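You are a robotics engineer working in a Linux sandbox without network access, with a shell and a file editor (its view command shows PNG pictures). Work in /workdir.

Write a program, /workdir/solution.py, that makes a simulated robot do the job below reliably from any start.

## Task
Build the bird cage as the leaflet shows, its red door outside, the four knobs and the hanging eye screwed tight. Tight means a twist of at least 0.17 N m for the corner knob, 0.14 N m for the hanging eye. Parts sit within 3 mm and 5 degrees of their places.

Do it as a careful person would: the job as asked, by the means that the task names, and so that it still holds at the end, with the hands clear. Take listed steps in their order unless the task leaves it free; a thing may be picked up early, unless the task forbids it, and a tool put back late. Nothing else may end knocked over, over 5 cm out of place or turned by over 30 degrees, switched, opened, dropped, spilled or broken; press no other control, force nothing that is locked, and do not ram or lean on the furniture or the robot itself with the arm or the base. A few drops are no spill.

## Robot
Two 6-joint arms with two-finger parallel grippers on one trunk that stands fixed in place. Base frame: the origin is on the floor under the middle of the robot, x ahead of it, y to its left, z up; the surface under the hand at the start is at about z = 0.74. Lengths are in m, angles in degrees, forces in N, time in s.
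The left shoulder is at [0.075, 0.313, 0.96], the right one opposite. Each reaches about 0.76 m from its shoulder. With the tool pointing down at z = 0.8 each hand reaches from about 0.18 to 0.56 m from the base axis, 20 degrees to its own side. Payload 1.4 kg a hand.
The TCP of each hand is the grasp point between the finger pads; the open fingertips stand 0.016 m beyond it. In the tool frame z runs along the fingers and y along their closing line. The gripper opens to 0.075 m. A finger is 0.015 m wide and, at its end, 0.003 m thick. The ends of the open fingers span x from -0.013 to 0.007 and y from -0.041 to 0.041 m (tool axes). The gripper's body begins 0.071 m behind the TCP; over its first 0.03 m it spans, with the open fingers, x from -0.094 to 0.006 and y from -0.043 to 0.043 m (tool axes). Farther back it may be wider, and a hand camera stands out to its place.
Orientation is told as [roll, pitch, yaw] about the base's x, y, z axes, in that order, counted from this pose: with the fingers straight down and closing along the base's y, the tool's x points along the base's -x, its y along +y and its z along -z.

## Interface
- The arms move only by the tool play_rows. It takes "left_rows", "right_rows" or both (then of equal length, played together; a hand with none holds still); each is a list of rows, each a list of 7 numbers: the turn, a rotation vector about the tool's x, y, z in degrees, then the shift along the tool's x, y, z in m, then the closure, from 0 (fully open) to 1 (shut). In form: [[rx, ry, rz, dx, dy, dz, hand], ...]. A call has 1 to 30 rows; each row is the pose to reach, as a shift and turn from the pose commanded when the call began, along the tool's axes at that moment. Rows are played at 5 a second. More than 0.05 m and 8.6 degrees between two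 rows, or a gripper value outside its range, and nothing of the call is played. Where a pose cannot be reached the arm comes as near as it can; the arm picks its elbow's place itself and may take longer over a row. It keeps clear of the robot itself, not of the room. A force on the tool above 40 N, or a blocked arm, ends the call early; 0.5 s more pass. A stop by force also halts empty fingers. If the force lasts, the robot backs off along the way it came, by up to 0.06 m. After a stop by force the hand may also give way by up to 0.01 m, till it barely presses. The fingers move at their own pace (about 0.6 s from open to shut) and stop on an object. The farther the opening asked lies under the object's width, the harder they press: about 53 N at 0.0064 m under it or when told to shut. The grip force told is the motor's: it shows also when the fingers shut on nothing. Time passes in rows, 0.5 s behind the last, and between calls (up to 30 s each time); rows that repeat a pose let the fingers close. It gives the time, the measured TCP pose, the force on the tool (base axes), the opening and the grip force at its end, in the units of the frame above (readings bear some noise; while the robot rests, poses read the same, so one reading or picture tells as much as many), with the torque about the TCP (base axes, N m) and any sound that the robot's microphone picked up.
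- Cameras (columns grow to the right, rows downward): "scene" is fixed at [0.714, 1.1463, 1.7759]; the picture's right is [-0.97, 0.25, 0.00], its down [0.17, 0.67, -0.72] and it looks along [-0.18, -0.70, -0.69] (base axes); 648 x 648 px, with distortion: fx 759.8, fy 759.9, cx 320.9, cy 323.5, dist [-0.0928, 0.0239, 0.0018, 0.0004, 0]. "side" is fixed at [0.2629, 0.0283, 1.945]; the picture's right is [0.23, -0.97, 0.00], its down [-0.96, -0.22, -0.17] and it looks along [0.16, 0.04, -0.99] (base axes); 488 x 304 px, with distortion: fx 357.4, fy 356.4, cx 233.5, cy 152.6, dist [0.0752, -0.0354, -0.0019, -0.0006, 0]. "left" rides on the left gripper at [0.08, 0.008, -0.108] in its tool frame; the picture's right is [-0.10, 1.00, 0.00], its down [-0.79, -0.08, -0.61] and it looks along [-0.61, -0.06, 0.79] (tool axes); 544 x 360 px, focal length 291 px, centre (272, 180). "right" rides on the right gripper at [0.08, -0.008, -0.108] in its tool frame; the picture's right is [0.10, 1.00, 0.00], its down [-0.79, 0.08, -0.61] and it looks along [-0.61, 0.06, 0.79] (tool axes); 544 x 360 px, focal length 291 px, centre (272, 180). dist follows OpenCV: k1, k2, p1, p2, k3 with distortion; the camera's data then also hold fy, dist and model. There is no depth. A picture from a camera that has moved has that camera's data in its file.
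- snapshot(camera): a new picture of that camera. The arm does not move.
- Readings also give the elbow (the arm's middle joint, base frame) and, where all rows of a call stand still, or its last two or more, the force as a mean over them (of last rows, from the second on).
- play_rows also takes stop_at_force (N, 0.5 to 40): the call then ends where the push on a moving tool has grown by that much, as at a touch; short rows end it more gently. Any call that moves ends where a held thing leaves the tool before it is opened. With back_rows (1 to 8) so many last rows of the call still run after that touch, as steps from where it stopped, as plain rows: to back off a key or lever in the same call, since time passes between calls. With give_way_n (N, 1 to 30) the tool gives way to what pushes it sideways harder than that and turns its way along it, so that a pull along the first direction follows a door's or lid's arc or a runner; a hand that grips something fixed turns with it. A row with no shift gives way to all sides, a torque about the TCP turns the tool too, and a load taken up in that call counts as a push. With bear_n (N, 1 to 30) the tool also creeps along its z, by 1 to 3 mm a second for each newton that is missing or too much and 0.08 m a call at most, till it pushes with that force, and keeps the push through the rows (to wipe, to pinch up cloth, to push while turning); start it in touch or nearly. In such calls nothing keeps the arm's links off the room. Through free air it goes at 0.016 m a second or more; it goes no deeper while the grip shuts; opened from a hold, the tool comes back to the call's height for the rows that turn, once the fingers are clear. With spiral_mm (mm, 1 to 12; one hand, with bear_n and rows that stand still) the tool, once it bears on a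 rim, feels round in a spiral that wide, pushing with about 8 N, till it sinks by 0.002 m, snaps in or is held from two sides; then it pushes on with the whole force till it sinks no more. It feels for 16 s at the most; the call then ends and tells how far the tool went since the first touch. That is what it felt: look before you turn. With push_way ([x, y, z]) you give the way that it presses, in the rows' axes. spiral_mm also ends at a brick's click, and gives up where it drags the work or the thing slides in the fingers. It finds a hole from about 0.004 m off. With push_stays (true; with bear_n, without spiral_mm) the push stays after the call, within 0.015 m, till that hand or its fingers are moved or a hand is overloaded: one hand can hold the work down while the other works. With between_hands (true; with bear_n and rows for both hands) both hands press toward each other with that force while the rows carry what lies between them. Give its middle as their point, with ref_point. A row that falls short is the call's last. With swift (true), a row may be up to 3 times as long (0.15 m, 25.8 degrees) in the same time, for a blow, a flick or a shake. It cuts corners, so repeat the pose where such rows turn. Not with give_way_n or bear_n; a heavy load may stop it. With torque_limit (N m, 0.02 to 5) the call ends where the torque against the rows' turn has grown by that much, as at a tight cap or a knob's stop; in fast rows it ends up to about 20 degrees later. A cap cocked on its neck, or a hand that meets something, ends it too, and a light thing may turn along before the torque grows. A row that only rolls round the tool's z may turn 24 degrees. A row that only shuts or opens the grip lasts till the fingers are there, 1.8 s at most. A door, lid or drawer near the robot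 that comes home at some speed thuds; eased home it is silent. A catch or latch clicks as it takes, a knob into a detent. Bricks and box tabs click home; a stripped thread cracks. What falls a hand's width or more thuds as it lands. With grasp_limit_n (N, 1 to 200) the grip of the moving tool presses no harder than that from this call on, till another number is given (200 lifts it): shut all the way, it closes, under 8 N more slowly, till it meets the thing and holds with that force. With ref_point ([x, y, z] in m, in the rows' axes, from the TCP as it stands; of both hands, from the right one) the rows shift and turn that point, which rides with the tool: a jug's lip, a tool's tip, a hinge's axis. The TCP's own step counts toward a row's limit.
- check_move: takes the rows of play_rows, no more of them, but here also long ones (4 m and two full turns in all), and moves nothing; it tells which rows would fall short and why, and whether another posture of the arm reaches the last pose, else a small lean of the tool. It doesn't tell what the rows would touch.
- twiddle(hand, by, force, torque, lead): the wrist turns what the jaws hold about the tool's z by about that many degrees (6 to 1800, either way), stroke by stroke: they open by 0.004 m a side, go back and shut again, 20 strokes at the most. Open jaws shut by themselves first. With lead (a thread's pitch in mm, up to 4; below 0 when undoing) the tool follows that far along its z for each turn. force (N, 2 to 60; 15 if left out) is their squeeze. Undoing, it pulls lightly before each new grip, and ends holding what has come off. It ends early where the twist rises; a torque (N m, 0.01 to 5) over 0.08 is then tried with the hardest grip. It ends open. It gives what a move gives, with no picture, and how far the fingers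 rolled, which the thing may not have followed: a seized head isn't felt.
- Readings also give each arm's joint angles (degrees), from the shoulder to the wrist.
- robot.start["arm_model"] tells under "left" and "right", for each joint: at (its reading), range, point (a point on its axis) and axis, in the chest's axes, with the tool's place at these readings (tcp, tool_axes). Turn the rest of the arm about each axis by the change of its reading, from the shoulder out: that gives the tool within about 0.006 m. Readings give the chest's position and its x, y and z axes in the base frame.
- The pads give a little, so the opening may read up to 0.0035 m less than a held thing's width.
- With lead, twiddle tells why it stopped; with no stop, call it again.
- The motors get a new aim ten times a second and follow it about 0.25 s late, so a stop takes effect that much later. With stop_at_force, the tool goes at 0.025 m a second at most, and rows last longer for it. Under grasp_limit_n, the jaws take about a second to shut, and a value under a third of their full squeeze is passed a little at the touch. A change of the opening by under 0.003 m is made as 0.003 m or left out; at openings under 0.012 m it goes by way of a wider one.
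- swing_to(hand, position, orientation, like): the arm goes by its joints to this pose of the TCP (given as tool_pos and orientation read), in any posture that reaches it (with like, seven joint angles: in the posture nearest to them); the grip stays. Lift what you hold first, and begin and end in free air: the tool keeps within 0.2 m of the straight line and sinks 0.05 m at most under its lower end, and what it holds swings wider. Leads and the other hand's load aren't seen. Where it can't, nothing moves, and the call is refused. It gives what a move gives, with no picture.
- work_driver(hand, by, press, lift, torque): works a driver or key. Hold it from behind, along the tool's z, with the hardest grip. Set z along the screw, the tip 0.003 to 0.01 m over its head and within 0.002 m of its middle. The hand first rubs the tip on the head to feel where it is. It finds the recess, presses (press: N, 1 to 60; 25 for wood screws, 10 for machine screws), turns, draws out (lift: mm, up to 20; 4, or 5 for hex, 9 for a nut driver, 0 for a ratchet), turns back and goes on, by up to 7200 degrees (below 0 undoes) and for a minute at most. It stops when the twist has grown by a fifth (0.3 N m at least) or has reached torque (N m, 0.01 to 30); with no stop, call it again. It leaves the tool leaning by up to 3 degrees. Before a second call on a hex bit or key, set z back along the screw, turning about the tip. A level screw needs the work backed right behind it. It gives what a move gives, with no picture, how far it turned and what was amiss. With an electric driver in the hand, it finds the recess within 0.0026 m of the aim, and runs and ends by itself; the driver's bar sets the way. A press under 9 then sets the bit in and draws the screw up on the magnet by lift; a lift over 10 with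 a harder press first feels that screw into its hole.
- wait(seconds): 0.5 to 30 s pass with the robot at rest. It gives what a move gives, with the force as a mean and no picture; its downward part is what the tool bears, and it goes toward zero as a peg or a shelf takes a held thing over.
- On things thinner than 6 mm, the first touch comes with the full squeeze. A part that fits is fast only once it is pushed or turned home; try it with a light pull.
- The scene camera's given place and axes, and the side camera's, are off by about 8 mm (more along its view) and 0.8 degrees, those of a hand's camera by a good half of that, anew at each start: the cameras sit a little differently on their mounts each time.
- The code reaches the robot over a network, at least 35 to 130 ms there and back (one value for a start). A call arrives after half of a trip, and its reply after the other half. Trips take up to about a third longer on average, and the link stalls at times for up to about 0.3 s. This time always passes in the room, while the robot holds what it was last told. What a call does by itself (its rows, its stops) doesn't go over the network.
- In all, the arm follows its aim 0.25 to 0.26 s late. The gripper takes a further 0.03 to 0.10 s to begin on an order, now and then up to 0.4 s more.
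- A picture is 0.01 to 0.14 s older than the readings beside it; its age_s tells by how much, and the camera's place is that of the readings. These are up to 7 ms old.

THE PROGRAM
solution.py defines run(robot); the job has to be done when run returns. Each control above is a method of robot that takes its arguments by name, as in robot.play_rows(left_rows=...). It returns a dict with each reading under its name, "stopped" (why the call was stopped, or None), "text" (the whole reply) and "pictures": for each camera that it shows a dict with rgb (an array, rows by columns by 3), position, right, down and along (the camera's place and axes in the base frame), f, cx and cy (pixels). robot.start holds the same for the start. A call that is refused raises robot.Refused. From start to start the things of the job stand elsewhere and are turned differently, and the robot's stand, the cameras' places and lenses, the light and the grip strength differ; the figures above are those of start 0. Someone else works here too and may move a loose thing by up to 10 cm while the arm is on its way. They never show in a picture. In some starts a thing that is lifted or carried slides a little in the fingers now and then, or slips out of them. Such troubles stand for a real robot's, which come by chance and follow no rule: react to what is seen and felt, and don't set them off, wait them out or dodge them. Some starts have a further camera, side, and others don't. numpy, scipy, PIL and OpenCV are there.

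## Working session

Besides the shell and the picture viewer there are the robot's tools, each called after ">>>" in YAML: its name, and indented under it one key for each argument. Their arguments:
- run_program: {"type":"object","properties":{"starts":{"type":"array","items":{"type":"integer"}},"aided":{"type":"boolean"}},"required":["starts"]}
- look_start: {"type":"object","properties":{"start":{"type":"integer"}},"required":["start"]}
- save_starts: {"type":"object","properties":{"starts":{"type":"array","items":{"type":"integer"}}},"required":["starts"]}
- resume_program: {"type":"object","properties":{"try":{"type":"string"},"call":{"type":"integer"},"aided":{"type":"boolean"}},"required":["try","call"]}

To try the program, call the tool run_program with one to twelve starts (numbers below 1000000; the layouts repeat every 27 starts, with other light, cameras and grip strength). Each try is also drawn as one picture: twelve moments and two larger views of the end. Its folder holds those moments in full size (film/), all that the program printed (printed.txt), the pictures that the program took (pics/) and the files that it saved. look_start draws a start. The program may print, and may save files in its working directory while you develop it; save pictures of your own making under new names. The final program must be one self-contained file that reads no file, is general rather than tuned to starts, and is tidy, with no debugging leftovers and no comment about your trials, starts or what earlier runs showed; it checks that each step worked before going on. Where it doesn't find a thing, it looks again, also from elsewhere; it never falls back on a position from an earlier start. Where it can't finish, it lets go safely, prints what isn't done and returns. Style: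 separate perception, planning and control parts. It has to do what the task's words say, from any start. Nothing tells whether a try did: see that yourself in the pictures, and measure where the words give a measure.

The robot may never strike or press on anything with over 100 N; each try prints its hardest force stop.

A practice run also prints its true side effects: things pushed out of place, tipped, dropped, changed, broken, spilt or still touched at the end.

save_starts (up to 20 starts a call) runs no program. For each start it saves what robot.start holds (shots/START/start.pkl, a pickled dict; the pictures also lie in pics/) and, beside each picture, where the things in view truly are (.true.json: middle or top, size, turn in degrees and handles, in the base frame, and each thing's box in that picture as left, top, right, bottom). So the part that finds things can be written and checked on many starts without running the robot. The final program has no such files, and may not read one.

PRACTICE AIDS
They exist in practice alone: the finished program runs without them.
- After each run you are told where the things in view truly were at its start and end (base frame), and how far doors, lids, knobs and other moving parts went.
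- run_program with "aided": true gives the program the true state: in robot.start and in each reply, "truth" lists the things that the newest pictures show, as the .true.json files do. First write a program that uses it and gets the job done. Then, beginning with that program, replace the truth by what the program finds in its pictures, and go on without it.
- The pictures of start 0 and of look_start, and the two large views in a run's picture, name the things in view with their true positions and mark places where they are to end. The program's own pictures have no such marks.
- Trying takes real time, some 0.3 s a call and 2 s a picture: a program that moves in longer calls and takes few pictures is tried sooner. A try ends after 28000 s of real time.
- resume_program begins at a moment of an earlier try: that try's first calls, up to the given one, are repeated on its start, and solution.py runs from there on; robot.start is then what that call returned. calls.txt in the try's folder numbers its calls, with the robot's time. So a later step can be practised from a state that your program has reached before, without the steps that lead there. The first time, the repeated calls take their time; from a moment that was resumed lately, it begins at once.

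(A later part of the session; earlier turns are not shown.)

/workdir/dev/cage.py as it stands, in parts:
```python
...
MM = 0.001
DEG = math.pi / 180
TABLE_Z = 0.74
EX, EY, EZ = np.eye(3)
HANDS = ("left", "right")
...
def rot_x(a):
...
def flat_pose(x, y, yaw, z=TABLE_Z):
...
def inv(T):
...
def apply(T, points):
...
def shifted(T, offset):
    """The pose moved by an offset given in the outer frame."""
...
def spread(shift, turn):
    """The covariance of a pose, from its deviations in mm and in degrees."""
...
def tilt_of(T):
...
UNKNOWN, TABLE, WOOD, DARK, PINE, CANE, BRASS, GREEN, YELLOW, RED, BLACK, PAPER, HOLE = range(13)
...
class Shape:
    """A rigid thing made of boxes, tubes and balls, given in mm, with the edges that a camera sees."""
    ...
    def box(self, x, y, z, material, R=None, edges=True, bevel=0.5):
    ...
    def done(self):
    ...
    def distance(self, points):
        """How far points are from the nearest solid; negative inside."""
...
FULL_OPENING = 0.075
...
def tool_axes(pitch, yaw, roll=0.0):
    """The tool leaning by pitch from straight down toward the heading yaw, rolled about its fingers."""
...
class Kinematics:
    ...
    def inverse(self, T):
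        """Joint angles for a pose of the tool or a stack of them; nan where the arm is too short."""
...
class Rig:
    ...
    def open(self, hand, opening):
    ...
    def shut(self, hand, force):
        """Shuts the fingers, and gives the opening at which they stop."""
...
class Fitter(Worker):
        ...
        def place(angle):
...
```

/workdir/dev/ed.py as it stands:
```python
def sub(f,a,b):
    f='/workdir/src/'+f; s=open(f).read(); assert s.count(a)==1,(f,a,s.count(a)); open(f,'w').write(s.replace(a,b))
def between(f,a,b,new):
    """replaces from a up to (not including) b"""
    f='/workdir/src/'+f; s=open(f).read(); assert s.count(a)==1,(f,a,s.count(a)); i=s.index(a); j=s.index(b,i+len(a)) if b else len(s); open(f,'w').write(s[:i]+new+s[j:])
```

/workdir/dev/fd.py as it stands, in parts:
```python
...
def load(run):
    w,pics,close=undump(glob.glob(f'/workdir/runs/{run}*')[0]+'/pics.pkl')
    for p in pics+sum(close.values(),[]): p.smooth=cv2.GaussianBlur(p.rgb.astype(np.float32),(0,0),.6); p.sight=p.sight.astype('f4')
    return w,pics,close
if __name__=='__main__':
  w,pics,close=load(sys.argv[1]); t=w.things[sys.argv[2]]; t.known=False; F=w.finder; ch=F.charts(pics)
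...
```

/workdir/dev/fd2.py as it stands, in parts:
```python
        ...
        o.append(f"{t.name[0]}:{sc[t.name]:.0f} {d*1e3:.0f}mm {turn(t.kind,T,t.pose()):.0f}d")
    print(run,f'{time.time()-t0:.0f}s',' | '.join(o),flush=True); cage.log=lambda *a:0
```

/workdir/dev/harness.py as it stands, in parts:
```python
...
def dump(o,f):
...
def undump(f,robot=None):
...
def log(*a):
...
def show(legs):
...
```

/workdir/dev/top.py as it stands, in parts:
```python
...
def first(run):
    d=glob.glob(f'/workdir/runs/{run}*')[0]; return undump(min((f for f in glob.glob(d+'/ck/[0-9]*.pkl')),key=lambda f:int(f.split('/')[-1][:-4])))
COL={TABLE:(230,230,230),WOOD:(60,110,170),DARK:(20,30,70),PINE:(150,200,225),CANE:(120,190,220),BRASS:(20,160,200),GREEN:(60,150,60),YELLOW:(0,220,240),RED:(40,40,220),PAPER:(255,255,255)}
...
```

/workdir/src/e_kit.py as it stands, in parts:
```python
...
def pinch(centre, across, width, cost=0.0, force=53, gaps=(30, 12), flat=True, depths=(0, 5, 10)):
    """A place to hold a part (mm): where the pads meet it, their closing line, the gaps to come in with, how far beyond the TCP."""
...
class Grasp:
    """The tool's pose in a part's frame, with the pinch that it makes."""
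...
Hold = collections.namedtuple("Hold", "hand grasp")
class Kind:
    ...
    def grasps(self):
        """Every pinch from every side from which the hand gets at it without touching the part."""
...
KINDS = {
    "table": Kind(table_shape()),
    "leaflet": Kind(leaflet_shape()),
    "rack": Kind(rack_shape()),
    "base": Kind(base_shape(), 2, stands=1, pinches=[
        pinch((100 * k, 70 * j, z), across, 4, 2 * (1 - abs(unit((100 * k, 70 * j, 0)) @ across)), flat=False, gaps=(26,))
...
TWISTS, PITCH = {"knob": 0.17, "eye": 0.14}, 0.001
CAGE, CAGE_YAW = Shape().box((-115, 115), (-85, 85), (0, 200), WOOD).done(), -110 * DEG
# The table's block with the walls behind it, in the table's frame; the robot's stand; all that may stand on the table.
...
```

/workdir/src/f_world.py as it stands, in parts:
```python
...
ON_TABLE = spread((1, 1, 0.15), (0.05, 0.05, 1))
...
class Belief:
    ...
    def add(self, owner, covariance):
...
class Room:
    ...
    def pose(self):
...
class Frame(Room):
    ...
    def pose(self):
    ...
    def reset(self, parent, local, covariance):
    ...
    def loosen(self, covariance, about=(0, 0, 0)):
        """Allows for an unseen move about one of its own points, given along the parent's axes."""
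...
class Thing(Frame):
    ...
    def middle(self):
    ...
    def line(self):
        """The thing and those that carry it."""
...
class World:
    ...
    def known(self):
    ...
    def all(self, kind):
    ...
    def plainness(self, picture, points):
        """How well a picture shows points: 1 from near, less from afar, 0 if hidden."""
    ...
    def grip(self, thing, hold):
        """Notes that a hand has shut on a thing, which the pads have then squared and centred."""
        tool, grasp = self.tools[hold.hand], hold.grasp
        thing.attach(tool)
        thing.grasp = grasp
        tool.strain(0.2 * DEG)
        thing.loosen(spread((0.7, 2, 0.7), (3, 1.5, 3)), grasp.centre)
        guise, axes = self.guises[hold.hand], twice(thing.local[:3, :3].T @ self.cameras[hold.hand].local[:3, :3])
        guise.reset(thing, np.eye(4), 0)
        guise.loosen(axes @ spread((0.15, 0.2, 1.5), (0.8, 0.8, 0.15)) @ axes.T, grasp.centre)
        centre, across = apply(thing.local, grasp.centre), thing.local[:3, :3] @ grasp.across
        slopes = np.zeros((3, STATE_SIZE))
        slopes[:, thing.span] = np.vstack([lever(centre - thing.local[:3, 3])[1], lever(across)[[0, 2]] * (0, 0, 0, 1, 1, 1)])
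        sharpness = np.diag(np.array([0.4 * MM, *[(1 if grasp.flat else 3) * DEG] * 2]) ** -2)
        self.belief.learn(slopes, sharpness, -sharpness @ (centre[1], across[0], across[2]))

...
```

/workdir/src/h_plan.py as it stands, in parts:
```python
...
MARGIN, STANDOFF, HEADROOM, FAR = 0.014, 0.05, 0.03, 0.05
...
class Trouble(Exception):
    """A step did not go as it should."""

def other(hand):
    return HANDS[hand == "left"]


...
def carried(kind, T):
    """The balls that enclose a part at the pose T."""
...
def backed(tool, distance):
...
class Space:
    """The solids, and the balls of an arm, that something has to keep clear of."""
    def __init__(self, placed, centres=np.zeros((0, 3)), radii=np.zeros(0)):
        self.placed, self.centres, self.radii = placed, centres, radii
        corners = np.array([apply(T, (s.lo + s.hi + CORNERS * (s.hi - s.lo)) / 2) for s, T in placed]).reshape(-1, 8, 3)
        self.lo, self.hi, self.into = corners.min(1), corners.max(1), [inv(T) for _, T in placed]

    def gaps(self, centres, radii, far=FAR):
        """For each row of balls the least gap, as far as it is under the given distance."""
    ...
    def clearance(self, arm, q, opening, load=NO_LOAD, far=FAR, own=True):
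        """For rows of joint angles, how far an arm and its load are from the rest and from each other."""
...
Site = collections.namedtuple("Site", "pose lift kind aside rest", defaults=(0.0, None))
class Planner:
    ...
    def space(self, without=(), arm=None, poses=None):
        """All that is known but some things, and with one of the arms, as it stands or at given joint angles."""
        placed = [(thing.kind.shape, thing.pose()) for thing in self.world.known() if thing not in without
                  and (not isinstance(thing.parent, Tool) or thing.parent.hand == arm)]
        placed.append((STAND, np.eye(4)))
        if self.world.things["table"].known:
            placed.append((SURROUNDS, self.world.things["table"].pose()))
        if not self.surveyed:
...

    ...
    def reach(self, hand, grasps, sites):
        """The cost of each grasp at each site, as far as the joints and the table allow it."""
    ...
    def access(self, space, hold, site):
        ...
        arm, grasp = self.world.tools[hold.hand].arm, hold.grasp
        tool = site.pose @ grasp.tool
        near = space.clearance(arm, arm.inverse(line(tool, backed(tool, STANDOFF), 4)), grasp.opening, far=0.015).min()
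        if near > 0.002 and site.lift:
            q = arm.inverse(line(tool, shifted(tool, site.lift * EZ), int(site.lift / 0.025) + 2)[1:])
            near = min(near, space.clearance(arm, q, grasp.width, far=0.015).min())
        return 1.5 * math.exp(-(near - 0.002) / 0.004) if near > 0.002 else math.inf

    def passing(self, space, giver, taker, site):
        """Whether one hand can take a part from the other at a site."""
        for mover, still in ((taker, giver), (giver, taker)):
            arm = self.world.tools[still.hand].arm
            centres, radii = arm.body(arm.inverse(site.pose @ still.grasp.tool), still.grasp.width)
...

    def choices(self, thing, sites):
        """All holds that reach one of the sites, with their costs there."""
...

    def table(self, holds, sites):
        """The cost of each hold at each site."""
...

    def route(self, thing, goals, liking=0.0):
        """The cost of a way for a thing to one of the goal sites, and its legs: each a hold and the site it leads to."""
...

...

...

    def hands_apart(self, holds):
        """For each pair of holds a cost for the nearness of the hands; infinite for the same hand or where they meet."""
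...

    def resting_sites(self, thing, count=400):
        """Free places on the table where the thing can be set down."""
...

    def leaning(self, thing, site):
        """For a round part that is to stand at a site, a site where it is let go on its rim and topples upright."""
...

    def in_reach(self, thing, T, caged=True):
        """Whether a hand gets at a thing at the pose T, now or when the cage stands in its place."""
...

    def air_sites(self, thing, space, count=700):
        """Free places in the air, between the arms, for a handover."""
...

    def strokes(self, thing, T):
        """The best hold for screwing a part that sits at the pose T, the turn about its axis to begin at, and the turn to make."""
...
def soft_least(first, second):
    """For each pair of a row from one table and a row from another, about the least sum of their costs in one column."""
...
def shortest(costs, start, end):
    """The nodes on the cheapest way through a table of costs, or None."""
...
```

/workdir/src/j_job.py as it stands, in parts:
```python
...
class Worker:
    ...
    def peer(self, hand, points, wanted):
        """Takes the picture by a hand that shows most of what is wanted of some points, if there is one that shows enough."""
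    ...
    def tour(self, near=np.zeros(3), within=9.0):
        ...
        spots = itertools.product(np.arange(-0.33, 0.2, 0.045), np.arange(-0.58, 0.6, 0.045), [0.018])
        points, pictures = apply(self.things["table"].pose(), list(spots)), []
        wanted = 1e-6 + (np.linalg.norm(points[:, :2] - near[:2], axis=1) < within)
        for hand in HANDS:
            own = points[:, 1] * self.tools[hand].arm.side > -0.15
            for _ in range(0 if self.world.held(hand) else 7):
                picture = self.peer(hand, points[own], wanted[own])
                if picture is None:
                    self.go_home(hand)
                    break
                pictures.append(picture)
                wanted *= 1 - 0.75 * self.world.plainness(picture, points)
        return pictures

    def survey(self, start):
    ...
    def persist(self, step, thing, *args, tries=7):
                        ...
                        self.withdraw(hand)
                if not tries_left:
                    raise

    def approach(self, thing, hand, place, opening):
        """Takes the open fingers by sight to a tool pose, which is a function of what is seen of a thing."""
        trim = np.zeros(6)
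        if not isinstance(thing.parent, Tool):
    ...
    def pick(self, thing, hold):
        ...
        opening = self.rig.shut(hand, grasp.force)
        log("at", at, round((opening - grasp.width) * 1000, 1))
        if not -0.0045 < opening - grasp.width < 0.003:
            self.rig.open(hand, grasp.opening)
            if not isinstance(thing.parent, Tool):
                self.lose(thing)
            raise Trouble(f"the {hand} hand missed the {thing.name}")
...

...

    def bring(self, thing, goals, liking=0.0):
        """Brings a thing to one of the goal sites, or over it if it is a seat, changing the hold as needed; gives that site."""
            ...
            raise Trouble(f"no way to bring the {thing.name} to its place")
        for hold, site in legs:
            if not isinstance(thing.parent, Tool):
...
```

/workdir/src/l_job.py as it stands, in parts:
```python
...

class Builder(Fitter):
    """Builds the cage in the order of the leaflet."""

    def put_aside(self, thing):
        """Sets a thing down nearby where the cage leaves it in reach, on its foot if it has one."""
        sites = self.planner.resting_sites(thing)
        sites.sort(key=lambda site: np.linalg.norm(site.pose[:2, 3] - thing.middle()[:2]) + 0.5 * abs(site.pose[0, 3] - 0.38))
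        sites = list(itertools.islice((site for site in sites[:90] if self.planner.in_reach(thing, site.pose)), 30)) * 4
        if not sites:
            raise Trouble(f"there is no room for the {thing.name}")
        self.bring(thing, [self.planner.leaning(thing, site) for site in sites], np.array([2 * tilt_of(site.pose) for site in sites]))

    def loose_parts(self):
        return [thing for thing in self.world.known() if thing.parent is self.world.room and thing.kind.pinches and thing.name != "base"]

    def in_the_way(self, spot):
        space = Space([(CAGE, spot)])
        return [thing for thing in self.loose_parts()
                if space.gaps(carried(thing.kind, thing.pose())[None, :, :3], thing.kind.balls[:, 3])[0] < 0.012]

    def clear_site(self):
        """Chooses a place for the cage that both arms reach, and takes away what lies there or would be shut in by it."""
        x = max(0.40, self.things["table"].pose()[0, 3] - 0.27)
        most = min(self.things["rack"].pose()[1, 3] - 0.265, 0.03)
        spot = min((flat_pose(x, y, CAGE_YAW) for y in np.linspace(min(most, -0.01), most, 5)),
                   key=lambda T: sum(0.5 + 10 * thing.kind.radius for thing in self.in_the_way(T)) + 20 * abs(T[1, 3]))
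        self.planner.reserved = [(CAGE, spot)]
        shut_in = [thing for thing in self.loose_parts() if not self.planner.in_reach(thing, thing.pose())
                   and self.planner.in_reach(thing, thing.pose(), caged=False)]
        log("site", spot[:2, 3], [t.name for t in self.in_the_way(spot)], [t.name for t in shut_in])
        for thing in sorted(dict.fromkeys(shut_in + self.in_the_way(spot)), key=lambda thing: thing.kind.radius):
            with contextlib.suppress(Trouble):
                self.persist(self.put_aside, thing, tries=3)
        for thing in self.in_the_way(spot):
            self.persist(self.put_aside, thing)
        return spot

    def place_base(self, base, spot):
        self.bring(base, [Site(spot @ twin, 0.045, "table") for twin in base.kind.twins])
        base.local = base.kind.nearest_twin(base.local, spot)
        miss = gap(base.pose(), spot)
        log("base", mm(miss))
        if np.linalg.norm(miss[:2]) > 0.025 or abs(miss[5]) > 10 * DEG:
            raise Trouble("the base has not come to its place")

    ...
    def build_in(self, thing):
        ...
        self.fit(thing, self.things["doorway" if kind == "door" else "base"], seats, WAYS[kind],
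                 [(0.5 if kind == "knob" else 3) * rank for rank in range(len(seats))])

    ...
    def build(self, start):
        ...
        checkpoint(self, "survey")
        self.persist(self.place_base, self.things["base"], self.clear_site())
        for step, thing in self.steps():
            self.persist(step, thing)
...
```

View /workdir/tmp/a.png

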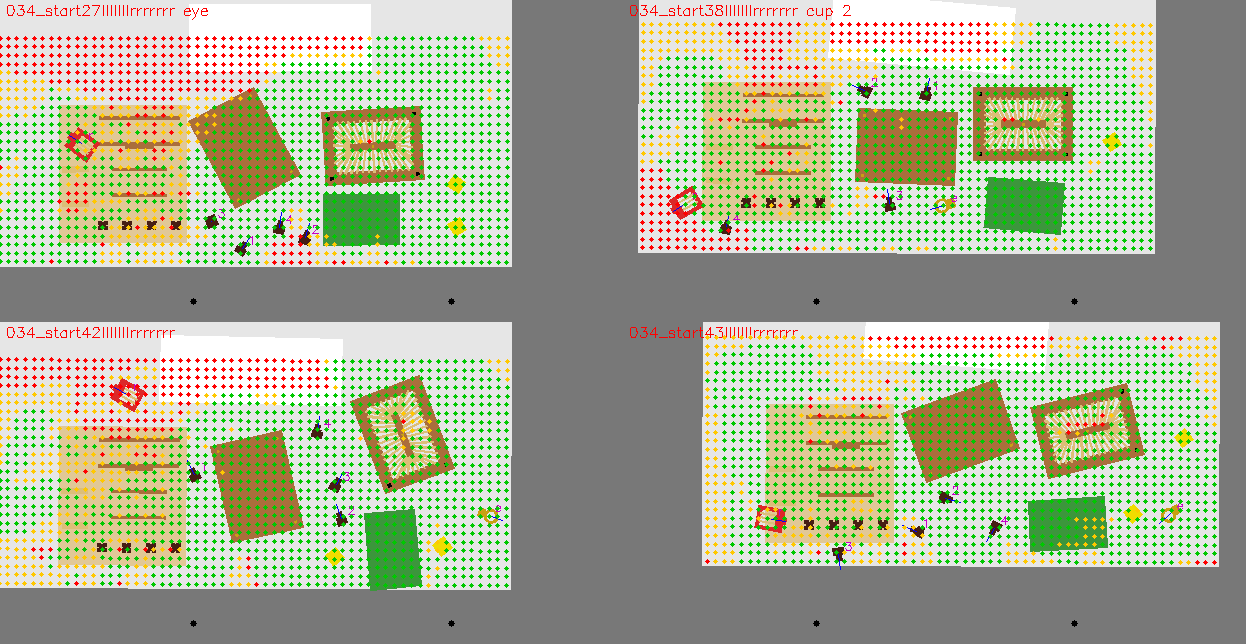

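```bash
cd /workdir/dev; python - <<'E'
from ed import *
between('j_job.py','        points, pictures = apply(self.things["table"].pose(), list(spots)), []','        return pictures\n','''        points, pictures = apply(self.things["table"].pose(), list(spots)), []
        wanted = 1e-6 + (np.linalg.norm(points[:, :2] - near[:2], axis=1) < within) * np.where(points[:, 0] < 0.7, 1.0, 0.3)
        for hand in [hand for hand in HANDS if not self.world.held(hand)]:
            own, before = points[:, 1] * self.tools[hand].arm.side > -0.15, len(pictures)
            while len(pictures) < before + 7 and (picture := self.peer(hand, points[own], wanted[own])):
                pictures.append(picture)
                wanted *= 1 - 0.75 * self.world.plainness(picture, points)
            self.go_home(hand)
''')
sub('h_plan.py','''def other(hand):''','''class NoWay(Trouble):
    """No chain of holds takes a thing to its place."""


def other(hand):''')
between('h_plan.py','    def choices(self','    def table(self','''    def choices(self, grasps, sites):
        """All holds that reach one of the sites, with their costs there."""
        holds, costs = [], []
        for hand in HANDS:
            cost = self.reach(hand, grasps, sites) + np.array([grasp.cost for grasp in grasps])[:, None]
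            chosen = np.flatnonzero(np.isfinite(cost).any(1))
            holds += [Hold(hand, grasps[i]) for i in chosen]
            costs.append(cost[chosen])
        return holds, np.vstack(costs)

''')
between('h_plan.py','    def route(self','    def hands_apart','''    def route(self, thing, goals, liking=0.0, rough=False):
        """The legs of the cheapest way for a thing to one of the goal sites, each a hold and the site it leads to; or None."""
        space, start, held = self.space([thing]), self.site(thing, thing.pose()), isinstance(thing.parent, Tool)
        access = functools.cache(lambda hold, k: self.access(space, hold, goals[k] if k >= 0 else start) if k >= 0 or not held else 0)
        firsts, first_costs = ([self.world.hold(thing)], np.zeros((1, 1))) if held else self.choices(
            self.rough_grasps(thing) if rough else thing.kind.grasps, [start])
        totals, best = first_costs + self.table(firsts, goals) + liking, (math.inf, None)
        for i, k in zip(*np.unravel_index(np.argsort(totals, axis=None), totals.shape)):
            if totals[i, k] >= best[0] - 0.2 or access.cache_info().currsize > 1200:
                break
            if access(firsts[i], -1) < math.inf and totals[i, k] + access(firsts[i], -1) + access(firsts[i], k) < best[0]:
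                best = totals[i, k] + access(firsts[i], -1) + access(firsts[i], k), [(firsts[i], goals[k])]
        if best[0] > 6 and not rough:
            entries = self.usable(firsts, first_costs, lambda hold, k: access(hold, -1))
            best = min(best, self.relay(thing, space, entries, goals, liking, access), key=lambda option: option[0])
        log("route", thing.name, round(best[0], 1), show(best[1]))
        return best[1]

    def usable(self, holds, costs, access):
        """A varied choice of the holds that are free at a site, with their costs."""
        found, tries = {}, collections.Counter()
        order = np.argsort(costs + self.rng.uniform(0, 2.5, costs.shape), axis=None)
        for i, k in zip(*np.unravel_index(order[:np.isfinite(costs).sum()], costs.shape)):
            hold = holds[i]
            if hold not in found and tries[hold.hand] < 500:
                tries[hold.hand] += 1
                if access(hold, k) < math.inf:
                    found[hold] = costs[i, k] + access(hold, k)
                    tries[hold.hand] += 9
        return found

    def relay(self, thing, space, entries, goals, liking, access):
        """The cost and the legs of the cheapest chain of holds from an entry to a goal, changing on the table or between the hands."""
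        if not entries:
            return math.inf, None
        kind, rests = thing.kind, self.resting_sites(thing, thing.kind.stands)
        airs, drops = self.air_sites(thing, space) if kind.radius < 0.15 else [], [self.leaning(thing, site) for site in rests]
        lasts, last_costs = self.choices(kind.grasps, goals)
        holds = [*entries, *self.usable(lasts, last_costs + liking, access)]
        for sites in [[site for site in rests if abs(site.pose[2, 2] - rest[2, 2]) < 0.1][:20] for rest in kind.stands] + [airs[::40]]:
            spare = self.choices(kind.grasps, sites)[0] if sites else []
            holds += [spare[i] for i in self.rng.permutation(len(spare))[:100]]
        holds = list(dict.fromkeys(holds))
        at_drop, at_rest, in_air, at_goal = (self.table(holds, sites) for sites in (drops, rests, airs, goals))
        n, own = len(holds), np.array([hold.grasp.cost for hold in holds])
        costs = np.full((n + 2, n + 2), np.inf)
        costs[n, :n] = [entries.get(hold, np.inf) + 0.01 for hold in holds]
        free = functools.cache(lambda i, k, letting_go: self.access(space, holds[i], (drops if letting_go else rests)[k]) < 1.2)
        by_table = soft_least(at_drop, at_rest) + 3
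        by_air = soft_least(in_air, in_air) + self.hands_apart(holds) + (9 if kind.radius < 0.035 else 3.5)
        at_goal += liking + 0.01
        checked = set()
        for _ in range(1500):
            costs[:n, :n], costs[:n, n + 1] = np.minimum(by_table, by_air) + own, at_goal.min(1)
            way, legs = shortest(costs, n, n + 1), []
            if way is None:
                break
            last, k = way[-2], at_goal[way[-2]].argmin()
            if (last, k) not in checked:
                for k in np.argsort(at_goal[last])[:8]:
                    at_goal[last, k] += access(holds[last], k) if (last, k) not in checked and at_goal[last, k] < math.inf else 0
                    checked.add((last, k))
                continue
            for i, j in zip(way[1:-2], way[2:-1]):
                links, both, sites = ((by_table, at_drop[i] + at_rest[j], drops) if by_table[i, j] < by_air[i, j]
                                      else (by_air, in_air[i] + in_air[j], airs))
                site = next((sites[m] for m in np.argsort(both)[:min(6, np.isfinite(both).sum())] if (
                    free(i, m, True) and free(j, m, False) if sites is drops else self.passing(space, holds[i], holds[j], sites[m]))), None)
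                if site is None:
                    links[i, j] = np.inf
                    links[i] += 0.1
                    links[:, j] += 0.1
                    break
                legs.append((holds[i], site))
            else:
                return costs[way[:-1], way[1:]].sum(), legs + [(holds[last], goals[k])]
        return math.inf, None

    def rough_grasps(self, thing):
        """Grasps that take a thing as it lies, across whatever comes between the pads."""
        kind, arm, found = thing.kind, self.world.tools["left"].arm, []
        points, limits = apply(thing.pose(), kind.points), np.array([0.9, math.pi, 0.25, kind.radius / 3, kind.radius / 3])
        for pitch, yaw, sway, *offset in self.rng.uniform(-limits, limits, (4000, 5)):
            R = tool_axes(pitch, yaw) @ rot_x(sway)
            tool = pose(points.mean(0) + (*offset, 0) - 0.006 * R[:, 2], R)
            fingers = arm.fingers(min(2 * kind.radius + 0.01, FULL_OPENING))
            tool[2, 3] += max(points[:, 2].min() + 0.003 - (apply(tool, fingers[:, :3])[:, 2] - fingers[:, 3]).min(), 0)
            x, y, z = apply(inv(tool), points).T
            swept = (x < 0.006) & (x > 0.88 * z - 0.0175) & (z < 0.014)
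            bitten = y[swept & (z < 0.010)]
            if len(bitten) > 0.15 * len(points) and np.ptp(y[swept]) - 0.002 < np.ptp(bitten) < FULL_OPENING - 0.009:
                tool, width = inv(thing.pose()) @ tool @ pose((bitten.max() + bitten.min()) / 2 * EY), np.ptp(bitten)
                hold = pinch(apply(tool, 0.006 * EZ) / MM, tool[:3, 1], width / MM, force=30, flat=None)
                grasp = Grasp(tool, hold, width + 0.018, 4 * abs(sway) + 60 * abs(x.mean()) + 20 * width)
                fingers = arm.fingers(grasp.opening)
                if (kind.shape.distance(apply(tool, fingers[:, :3])) > fingers[:, 3] + 0.002).all():
                    found.append(grasp)
        return found or kind.grasps

''')
between('h_plan.py','    def resting_sites(','    def leaning','''    def resting_sites(self, thing, rests, count=400):
        """Free places on the table where the thing can be set down in one of some resting poses."""
        kind, table = thing.kind, self.world.things["table"]
        if not rests:
            return []
        space = Space(self.space([thing, table]).placed + (self.reserved if kind is not KINDS["base"] else []))
        places = self.rng.uniform((0.28, -0.55, -math.pi), (0.64, 0.65, math.pi), (4000, 3))
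        poses = np.array([flat_pose(*place) @ rests[self.rng.integers(len(rests))] for place in places])
        balls = kind.balls[self.rng.permutation(len(kind.balls))[:60]]
        centres = balls[:, :3] @ poses[:, :3, :3].transpose(0, 2, 1) + poses[:, None, :3, 3]
        inside = (np.abs(apply(inv(table.pose()), centres)) < table.kind.shape.hi - 0.025)[..., :2].all((1, 2))
        centres[..., 2] = np.maximum(centres[..., 2], TABLE_Z + 0.012)
        clear = space.gaps(centres[inside], balls[:, 3] * 0, 0.031) > 0.03
        return [Site(T, 0.04, "table") for T in poses[inside][clear][:count]]

''')
between('h_plan.py','    def in_reach(','    def air_sites','''    def in_reach(self, thing, T):
        """Whether a hand gets at a thing at the pose T when the cage stands in its place."""
        site, space = Site(T, 0.04, "table"), Space(self.space([thing, self.world.things["base"]]).placed + self.reserved)
        holds, costs = self.choices(thing.kind.grasps, [site])
        order = np.argsort(costs[:, 0] + self.rng.uniform(0, 2.5, len(holds)))
        return any(self.access(space, holds[i], site) < 1.1 for i in order[:500])

''')
sub('h_plan.py','''        placed = [(thing.kind.shape, thing.pose()) for thing in self.world.known() if thing not in without
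                  and (not isinstance(thing.parent, Tool) or thing.parent.hand == arm)]''','''        holders = (self.world.room, self.world.tools.get(arm))
        placed = [(thing.kind.shape, thing.pose()) for thing in self.world.known()
                  if thing.line()[-1].parent in holders and not any(one in without for one in thing.line())]''')
sub('e_kit.py','Shape().box((-115, 115), (-85, 85), (0, 200), WOOD).done()','Shape().box((-115, 115), (-85, 85), (0, 215), WOOD).done()')
between('j_job.py','    def bring(','        for hold, site in legs:','''    def bring(self, thing, goals, liking=0.0, rough=False):
        """Brings a thing to one of the goal sites, or over it if it is a seat, changing the hold as needed; gives that site."""
        legs = self.planner.route(thing, goals, liking, rough)
        if legs is None:
            raise NoWay(f"there is no way to bring the {thing.name} to its place")
''')
between('l_job.py','    def put_aside(','    def place_base','''    def loose_parts(self):
        parts = [thing for thing in self.world.known() if thing.parent is self.world.room and thing.kind.pinches and thing.name != "base"]
        return sorted(parts, key=lambda thing: thing.kind.radius)

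    def in_the_way(self, spot):
        space = Space([(CAGE, spot)])
        return [thing for thing in self.loose_parts()
                if space.gaps(carried(thing.kind, thing.pose())[None, :, :3], thing.kind.balls[:, 3])[0] < 0.012]

    def choose_spot(self):
        """A place for the cage that both arms reach, with little in the way."""
        x = max(0.40, self.things["table"].pose()[0, 3] - 0.27)
        most = min(self.things["rack"].pose()[1, 3] - 0.265, 0.03)
        return min((flat_pose(x, y, CAGE_YAW) for y in np.linspace(min(most, -0.01), most, 5)),
                   key=lambda T: sum(0.5 + 10 * thing.kind.radius for thing in self.in_the_way(T)) + 20 * abs(T[1, 3]))

    def gather(self):
        """Fetches, as far as it can be done now, the parts that the cage would shut in."""
        for thing in self.loose_parts():
            if abs(thing.middle()[1]) < 0.25 and not self.planner.in_reach(thing, thing.pose()):
                with contextlib.suppress(Trouble):
                    self.persist(self.put_aside, thing, tries=2)

    def clear_spot(self, spot):
        """Takes away what lies where the cage is to stand; the tray goes into the base if there is no other room for it."""
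        for thing in self.in_the_way(spot):
            with contextlib.suppress(Trouble):
                self.persist(self.put_aside, thing, tries=2)
        for thing in self.in_the_way(spot):
            self.persist(self.build_in if thing.name == "tray" else self.put_aside, thing)

''')
sub('l_job.py','''        self.persist(self.place_base, self.things["base"], self.clear_site())
''','''        self.assemble()

    def assemble(self):
        spot = self.choose_spot()
        self.planner.reserved = [(CAGE, spot)]
        log("site", spot[:2, 3], [t.name for t in self.in_the_way(spot)])
        self.gather()
        self.clear_spot(spot)
        self.persist(self.place_base, self.things["base"], spot)
        self.gather()
''')
sub('j_job.py','''                if not tries_left:
                    raise
''','''                if not tries_left:
                    raise
                if isinstance(trouble, NoWay) and step != self.put_aside and thing.name != "base":
                    with contextlib.suppress(Trouble):
                        self.persist(self.put_aside, thing, tries=1)
''')
open('/workdir/src/j_job.py','a').write('''
    def put_aside(self, thing):
        """Sets a thing down nearby where the cage leaves it in reach: on its foot if it has one, or at the worst as it lies."""
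        lying = max(thing.kind.rests, key=lambda rest: rest[2, :3] @ thing.pose()[2, :3])
        for rests, rough in ((thing.kind.stands, False), ([lying], True)):
            sites = self.planner.resting_sites(thing, rests if thing.parent is not self.things["rack"] else [])
            sites.sort(key=lambda site: np.linalg.norm(site.pose[:2, 3] - thing.middle()[:2]) + 0.8 * abs(site.pose[0, 3] - 0.38))
            sites = list(itertools.islice((site for site in sites[:120] if self.planner.in_reach(thing, site.pose)), 30)) * 4
            with contextlib.suppress(NoWay):
                if sites:
                    goals = sites if rough else [self.planner.leaning(thing, site) for site in sites]
                    return self.bring(thing, goals, np.array([2 * tilt_of(site.pose) for site in sites]), rough)
        raise NoWay(f"there is no way to set the {thing.name} aside")
''')
sub('j_job.py','''        log("at", at, round((opening - grasp.width) * 1000, 1))
''','''        log("at", at, round((opening - grasp.width) * 1000, 1))
        if grasp.flat is None and opening > grasp.width / 2:
            grasp.width = self.rig.shut(hand, grasp.force)
            opening = grasp.width
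''')
sub('f_world.py','''        centre, across = apply(thing.local, grasp.centre)''','''        if grasp.flat is None:
            thing.loosen(spread(2, (4, 4, 12)), grasp.centre)
            return
        centre, across = apply(thing.local, grasp.centre)''')
E
cat > fake.py <<'E'
"""plans the whole job offline from survey checkpoints: fake.py run ..."""
from env import *
OUT=[]
cage.checkpoint=lambda *a:0; cage.mm=mm; cage.show=show; cage.tru=lambda *a:''
def lg(*a):
    if a[0]=='site': OUT.append(f'{a[1]}')
    if a[0]=='route' and (a[3].count('>')!=1 or a[2]>7 or 'table' in a[3]): OUT.append(f'{a[1]} {a[2]} {a[3]}')
cage.log=lg
class Fake(Builder):
    def bring(s,thing,goals,liking=0.0,rough=False):
        legs=s.planner.route(thing,goals,liking,rough)
        if rough: OUT.append('(rough)')
        if legs is None:
            s.__class__=Builder; dump((s,thing,goals,liking),f'/tmp/nr_{s.tag}_{thing.name.replace(" ","")}.pkl'); s.__class__=Fake
            raise NoWay('no route '+thing.name)
        site=legs[-1][1]; thing.reset(s.world.room,site.pose if site.rest is None else site.rest,ON_TABLE); return site
    def insert(s,thing,target,seat,way): thing.reset(target,pose(way.thread*EZ)@seat,ON_TABLE)
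    def withdraw(s,h): pass
    def go_home(s,h): pass
    def seek(s,t): raise Trouble('unknown '+t.name)
    def persist(s,step,thing,*a,tries=3):
        try: Builder.persist(s,step,thing,*a,tries=tries)
        except Trouble as t:
            if tries<3: raise
            OUT.append('FAIL '+thing.name); thing.known=False
    def tighten(s,thing,seat,twist):
        h,a,sw=s.planner.strokes(thing,s.things['base'].pose()@seat); s.sw.append(f"{h.hand[0]}{sw/DEG:.0f}"); thing.local=seat
if __name__=='__main__':
  for run in sys.argv[1:]:
    d=glob.glob(f'/workdir/runs/{run}*')[0]; f=min((f for f in glob.glob(d+'/ck/[0-9]*.pkl')),key=lambda f:int(f.split('/')[-1][:-4]))
    w=undump(f); w.__class__=Fake; w.sw=[]; w.tag=d.split('start')[-1]; OUT.clear(); t0=time.time(); w.planner.reserved=[]
    w.assemble()
    import re
    print(w.tag,f'{time.time()-t0:.0f}s',' '.join(w.sw),'|',re.sub(r'\[-?\d+,-?\d+,-?\d+\]','',';'.join(OUT).replace('>seat','').replace("'",'').replace('knob ','k').replace('>table','>T')),flush=True)
E
rm /tmp/nr_*; (python fake.py 033_start{30,31,33,34} 034_start{28,35,36,37} > /tmp/f1.txt 2>&1 &  python fake.py 034_start{27,38,39,40,41,42,43,44} > /tmp/f2.txt 2>&1; wait); cat /tmp/f1.txt /tmp/f2.txt | cut -c1-700
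```

```text
30 90s l60 r80 r160 l110 r90 | [0.4 0. ];k2 2.2 lp40>T;k3 inf NONE;k3 inf NONE;(rough);k3 inf NONE;k3 inf NONE;(rough);base 0.3 lp45>T;k3 inf NONE;k3 inf NONE;(rough);k3 inf NONE;k3 9.1 lp51>T;(rough);door 7.3 lp82>air rp30;k4 6.7 lp30>T lp60;eye 6.8 rp19>T rp75
31 28s r70 r160 l60 l110 r90 | [0.4 0. ];k2 2.9 rp25>T;k3 4.5 lp0>T;k4 4.8 rp15>T;roof 0.7 rp45>T;base 0.7 lp45>T;cup 2 13.4 rp94>air lp60;door inf NONE;door inf NONE;door 7.7 lp49>T;(rough);door 7.1 lp87>air rp15;eye 7.3 rp34>T rp75
33 17s r60 r150 r70 l110 r90 | [ 0.4  -0.04];k1 4.9 rp0>T;k2 2.7 lp49>T;k3 4.4 rp0>T;k4 2.4 lp40>T;base 0.7 lp45>T;door 6.2 lp102>air rp15;eye 6.9 rp19>T rp90
34 43s r60 r140 l60 l120 l90 | [0.4 0. ];k1 inf NONE;k1 inf NONE;(rough);k1 inf NONE;k1 inf NONE;(rough);k4 2.3 rp25>T;tray 1.3 rp30>T;base 0.2 lp45>T;k1 7.4 lp21>T;cup 1 13.6 rp98>air lp45;door inf NONE;door inf NONE;door 7.3 lp42>T;(rough);door 6.8 lp71>air rp0
28 32s l80 l70 r120 l130 l90 | [0.4  0.02];k1 3.1 rp25>T;k2 2.2 lp20>T;k3 4.4 lp15>T;k4 4.6 lp45>T;base 0.4 lp45>T;door 7.8 lp107>air rp30
35 18s l50 r140 l110 r70 r90 | [0.4 0. ];k4 4.4 lp15>T;roof 0.7 rp45>T;base 0.6 rp45>T;door 6.3 lp99>air rp15;k1 7.6 lp15>T lp75;k4 6.2 lp30>T rp60
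36 52s r80 l110 l60 r160 r90 | [0.4 0. ];k1 5.0 rp15>T;k2 inf NONE;k2 inf NONE;(rough);k2 inf NONE;k2 inf NONE;(rough);k4 2.5 rp34>T;tray 0.9 rp30>T;base 0.4 lp45>T;k2 inf NONE;k2 9.0 lp45>T;(rough);short 2 12.0 lp65>air rp86>air lp45;door 6.9 lp91>air rp0
37 21s r70 r160 l110 r50 r90 | [ 0.41 -0.03];k2 3.4 rp22>T;k3 4.8 rp15>T;k4 2.1 rp19>T;k1 4.6 rp0>T;base 0.9 rp60>T;perch 2 12.7 lp87>air rp92>air lp60;short 2 13.4 lp68>air rp75>air lp45;door 6.2 lp99>air rp45;eye inf NONE;eye inf NONE;eye 7.5 rp42>T;(rough);eye 12.1 rp87>air lp90
27 21s l60 r140 r60 l110 | [0.4 0. ];k2 3.6 rp49>T;k4 4.5 lp15>T;tray 1.3 rp45>T;roof 2.6 rp45>T;roof 1.3 rp60>T;base 0.9 lp45>T;cup 2 13.2 rp92>air lp60;door 7.8 lp106>air rp15;k1 16.2 lp15>T lp0>T lp45;FAIL eye
38 33s l60 r80 r160 l110 r90 | [0.4 0. ];k1 6.5 lp45>T;k2 inf NONE;k2 inf NONE;(rough);k2 inf NONE;k2 inf NONE;(rough);k3 5.1 rp30>T;eye 5.5 rp4>T;base 0.3 lp45>T;k2 inf NONE;k2 7.6 lp47>T;(rough);FAIL cup 2;short 2 12.1 lp66>air rp89>air lp45;door 6.9 lp84>air rp15
39 32s l60 r80 r150 l110 l90 | [0.4  0.02];k3 5.2 lp30>T;k4 inf NONE;k4 8.0 lp43>T;(rough);eye 5.6 rp4>T;door 5.4 lp21>T;base 0.6 lp45>T;cup 1 13.8 rp96>air lp45;door 6.4 lp91>air rp30;k2 7.0 lp0>T lp75
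40 77s l50 r60 r160 l110 l90 | [0.42 0.  ];k1 3.9 rp50>T;k2 3.7 rp50>T;k3 inf NONE;k3 7.4 lp12>T;(rough);k4 inf NONE;k4 inf NONE;(rough);k4 inf NONE;k4 inf NONE;(rough);door inf NONE;door inf NONE;(rough);door inf NONE;door inf NONE;(rough);base 0.4 lp45>T;k4 inf NONE;k4 9.6 lp52>T;(rough);door inf NONE;door 7.8 lp38>T;(rough);short 2 13.6 lp63>air rp88>air lp45;door 6.8 lp78>air rp45;k4 27.8 lp30>T lp75>air rp45
41 41s r70 r150 l60 l100 l90 | [0.4  0.02];k1 2.3 rp34>T;k2 inf NONE;k2 7.3 lp46>T;(rough);k4 3.2 lp49>T;base 0.2 lp45>T;door inf NONE;door inf NONE;door inf NONE;(rough);door inf NONE;door inf NONE;door 7.7 lp49>T;(rough);door 7.8 lp96>air rp45;k3 8.7 lp45>T lp60;eye 9.3 rp34>T lp75
42 41s l110 l60 r70 r160 l90 | [0.4 0. ];k2 4.7 rp15>T;k3 5.7 rp30>T;k4 9.7 lp45>T rp49>T;cup 2 0.6 rp30>T;base 0.5 lp45>T;door inf NONE;door inf NONE;door inf NONE;(rough);door inf NONE;door inf NONE;door inf NONE;(rough);door inf NONE;FAIL door;k1 7.1 lp30>T lp75;k3 8.5 rp15>T rp60;eye 10.6 rp19>T lp75
43 14s r70 l50 r150 l110 r90 | [ 0.41 -0.03];k1 5.3 rp30>T;k2 2.6 rp19>T;k4 2.8 rp36>T;base 0.7 rp60>T;short 2 12.4 lp72>air rp53>air lp45;door 7.6 lp76>air rp30
44 14s r70 r150 l60 l90 | [0.4 0. ];k2 inf NONE;k2 7.6 rp44>T;(rough);base 0.3 lp45>T;door 6.6 lp102>air rp15;FAIL k4
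```

```bash
cd /workdir/dev; python - <<'E'
from ed import *
sub('h_plan.py','''        self.placed, self.centres, self.radii = placed, centres, radii
''','''        self.placed, self.centres, self.radii, self.tried = placed, centres, radii, {}
''')
between('h_plan.py','''        tool = site.pose @ grasp.tool
        near =''','    def passing','''        tool = site.pose @ grasp.tool
        key = hold.hand, grasp.opening, site.lift, tuple(np.rint(tool[:3] * ((40, 40, 40, 700),)).ravel())
        if key not in space.tried:
            near = space.clearance(arm, arm.inverse(line(tool, backed(tool, STANDOFF), 4)), grasp.opening, far=0.015).min()
            if near > 0.002 and site.lift:
                q = arm.inverse(line(tool, shifted(tool, site.lift * EZ), int(site.lift / 0.025) + 2)[1:])
                near = min(near, space.clearance(arm, q, grasp.width, far=0.015).min())
            space.tried[key] = 1.5 * math.exp(-(near - 0.002) / 0.004) if near > 0.002 else math.inf
        return space.tried[key]

''')
sub('h_plan.py','or access.cache_info().currsize > 1200:','or len(space.tried) > 4000:')
sub('h_plan.py','np.array([0.9, math.pi, 0.25, kind.radius / 3, kind.radius / 3])','np.array([0.95, math.pi, 0.25, kind.radius / 2, kind.radius / 2])')
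sub('h_plan.py','(4000, 5)):','(9000, 5)):')
sub('l_job.py','''[(0.5 if kind == "knob" else 3) * rank for rank in range(len(seats))])''','''[RANK.get(kind, 3) * rank for rank in range(len(seats))])''')
sub('l_job.py','class Builder(','RANK = {"knob": 1, "short": -3, "cup": 1, "perch": 1}\n\n\nclass Builder(')
E
sed -i "s/ or 'table' in a\[3\]):/) and a[2]<99:/" fake.py
(python fake.py 033_start{31,34} 034_start{36,37,38} > /tmp/f1.txt 2>&1 &  python fake.py 034_start{27,39,40,41,42,43} > /tmp/f2.txt 2>&1; wait); cat /tmp/f1.txt /tmp/f2.txt | cut -c1-700
```

```text
31 37s r70 r160 l60 l110 r90 | [0.4 0. ];cup 2 13.4 rp94>air lp60;door 8.0 lp42>T;(rough);door 6.9 lp105>air rp0;eye 12.7 rp90>air lp75
34 31s l60 r60 r140 l120 l90 | [0.4 0. ];k1 7.4 lp47>T;(rough);cup 1 13.5 rp89>air lp45;door 7.6 lp43>T;(rough);door 6.9 lp101>air rp0
36 57s l60 r80 r160 l110 r90 | [0.4 0. ];(rough);(rough);k2 8.2 lp50>T;(rough);short 2 8.4 lp53>air rp45;door 7.3 lp69>air rp0
37 20s r70 l50 r160 l110 r90 | [ 0.41 -0.03];short 2 9.3 lp48>air rp45;door 5.9 lp44>air rp45;eye 7.6 rp38>T;(rough);eye 12.2 rp87>air lp90
38 45s l60 r160 r80 l110 r90 | [0.4 0. ];(rough);(rough);k2 7.3 lp52>T;(rough);FAIL cup 2;short 2 14.5 lp67>air rp46>air lp45;door 6.8 lp66>air rp15;k2 8.6 lp15>T lp45
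27 22s l60 r140 r60 l110 | [0.4 0. ];cup 2 13.2 rp92>air lp60;door 7.8 lp106>air rp15;k1 16.2 lp15>T lp0>T lp45;FAIL eye
39 38s l60 r150 r80 l110 l90 | [0.4  0.02];k4 7.8 lp38>T;(rough);cup 1 14.0 rp108>air lp45;door 5.9 lp89>air rp15;k2 7.9 lp0>T lp75;eye 6.9 rp4>T rp90
40 145s l50 r60 r160 l110 l90 | [0.42 0.  ];(rough);(rough);(rough);(rough);(rough);(rough);(rough);door 7.2 lp9>T;(rough);short 2 10.7 lp64>air rp60;door 6.5 lp77>air rp45;k4 8.7 lp52>T;(rough);k4 6.9 lp30>T lp75
41 45s r70 r150 l60 l100 l90 | [0.4  0.02];k2 7.2 lp42>T;(rough);(rough);(rough);FAIL door;k3 8.4 lp30>T lp60;eye 12.2 rp81>air lp90
42 44s l60 r70 r160 l110 l90 | [0.4 0. ];k4 9.7 lp45>T rp49>T;(rough);(rough);FAIL door;k1 7.9 lp45>T rp60;k3 7.3 rp15>T rp75;eye 12.5 rp75>air lp45
43 14s r70 l50 r150 l110 r90 | [ 0.41 -0.03];short 2 9.4 lp79>air rp45;door 7.4 lp26>air rp45
```

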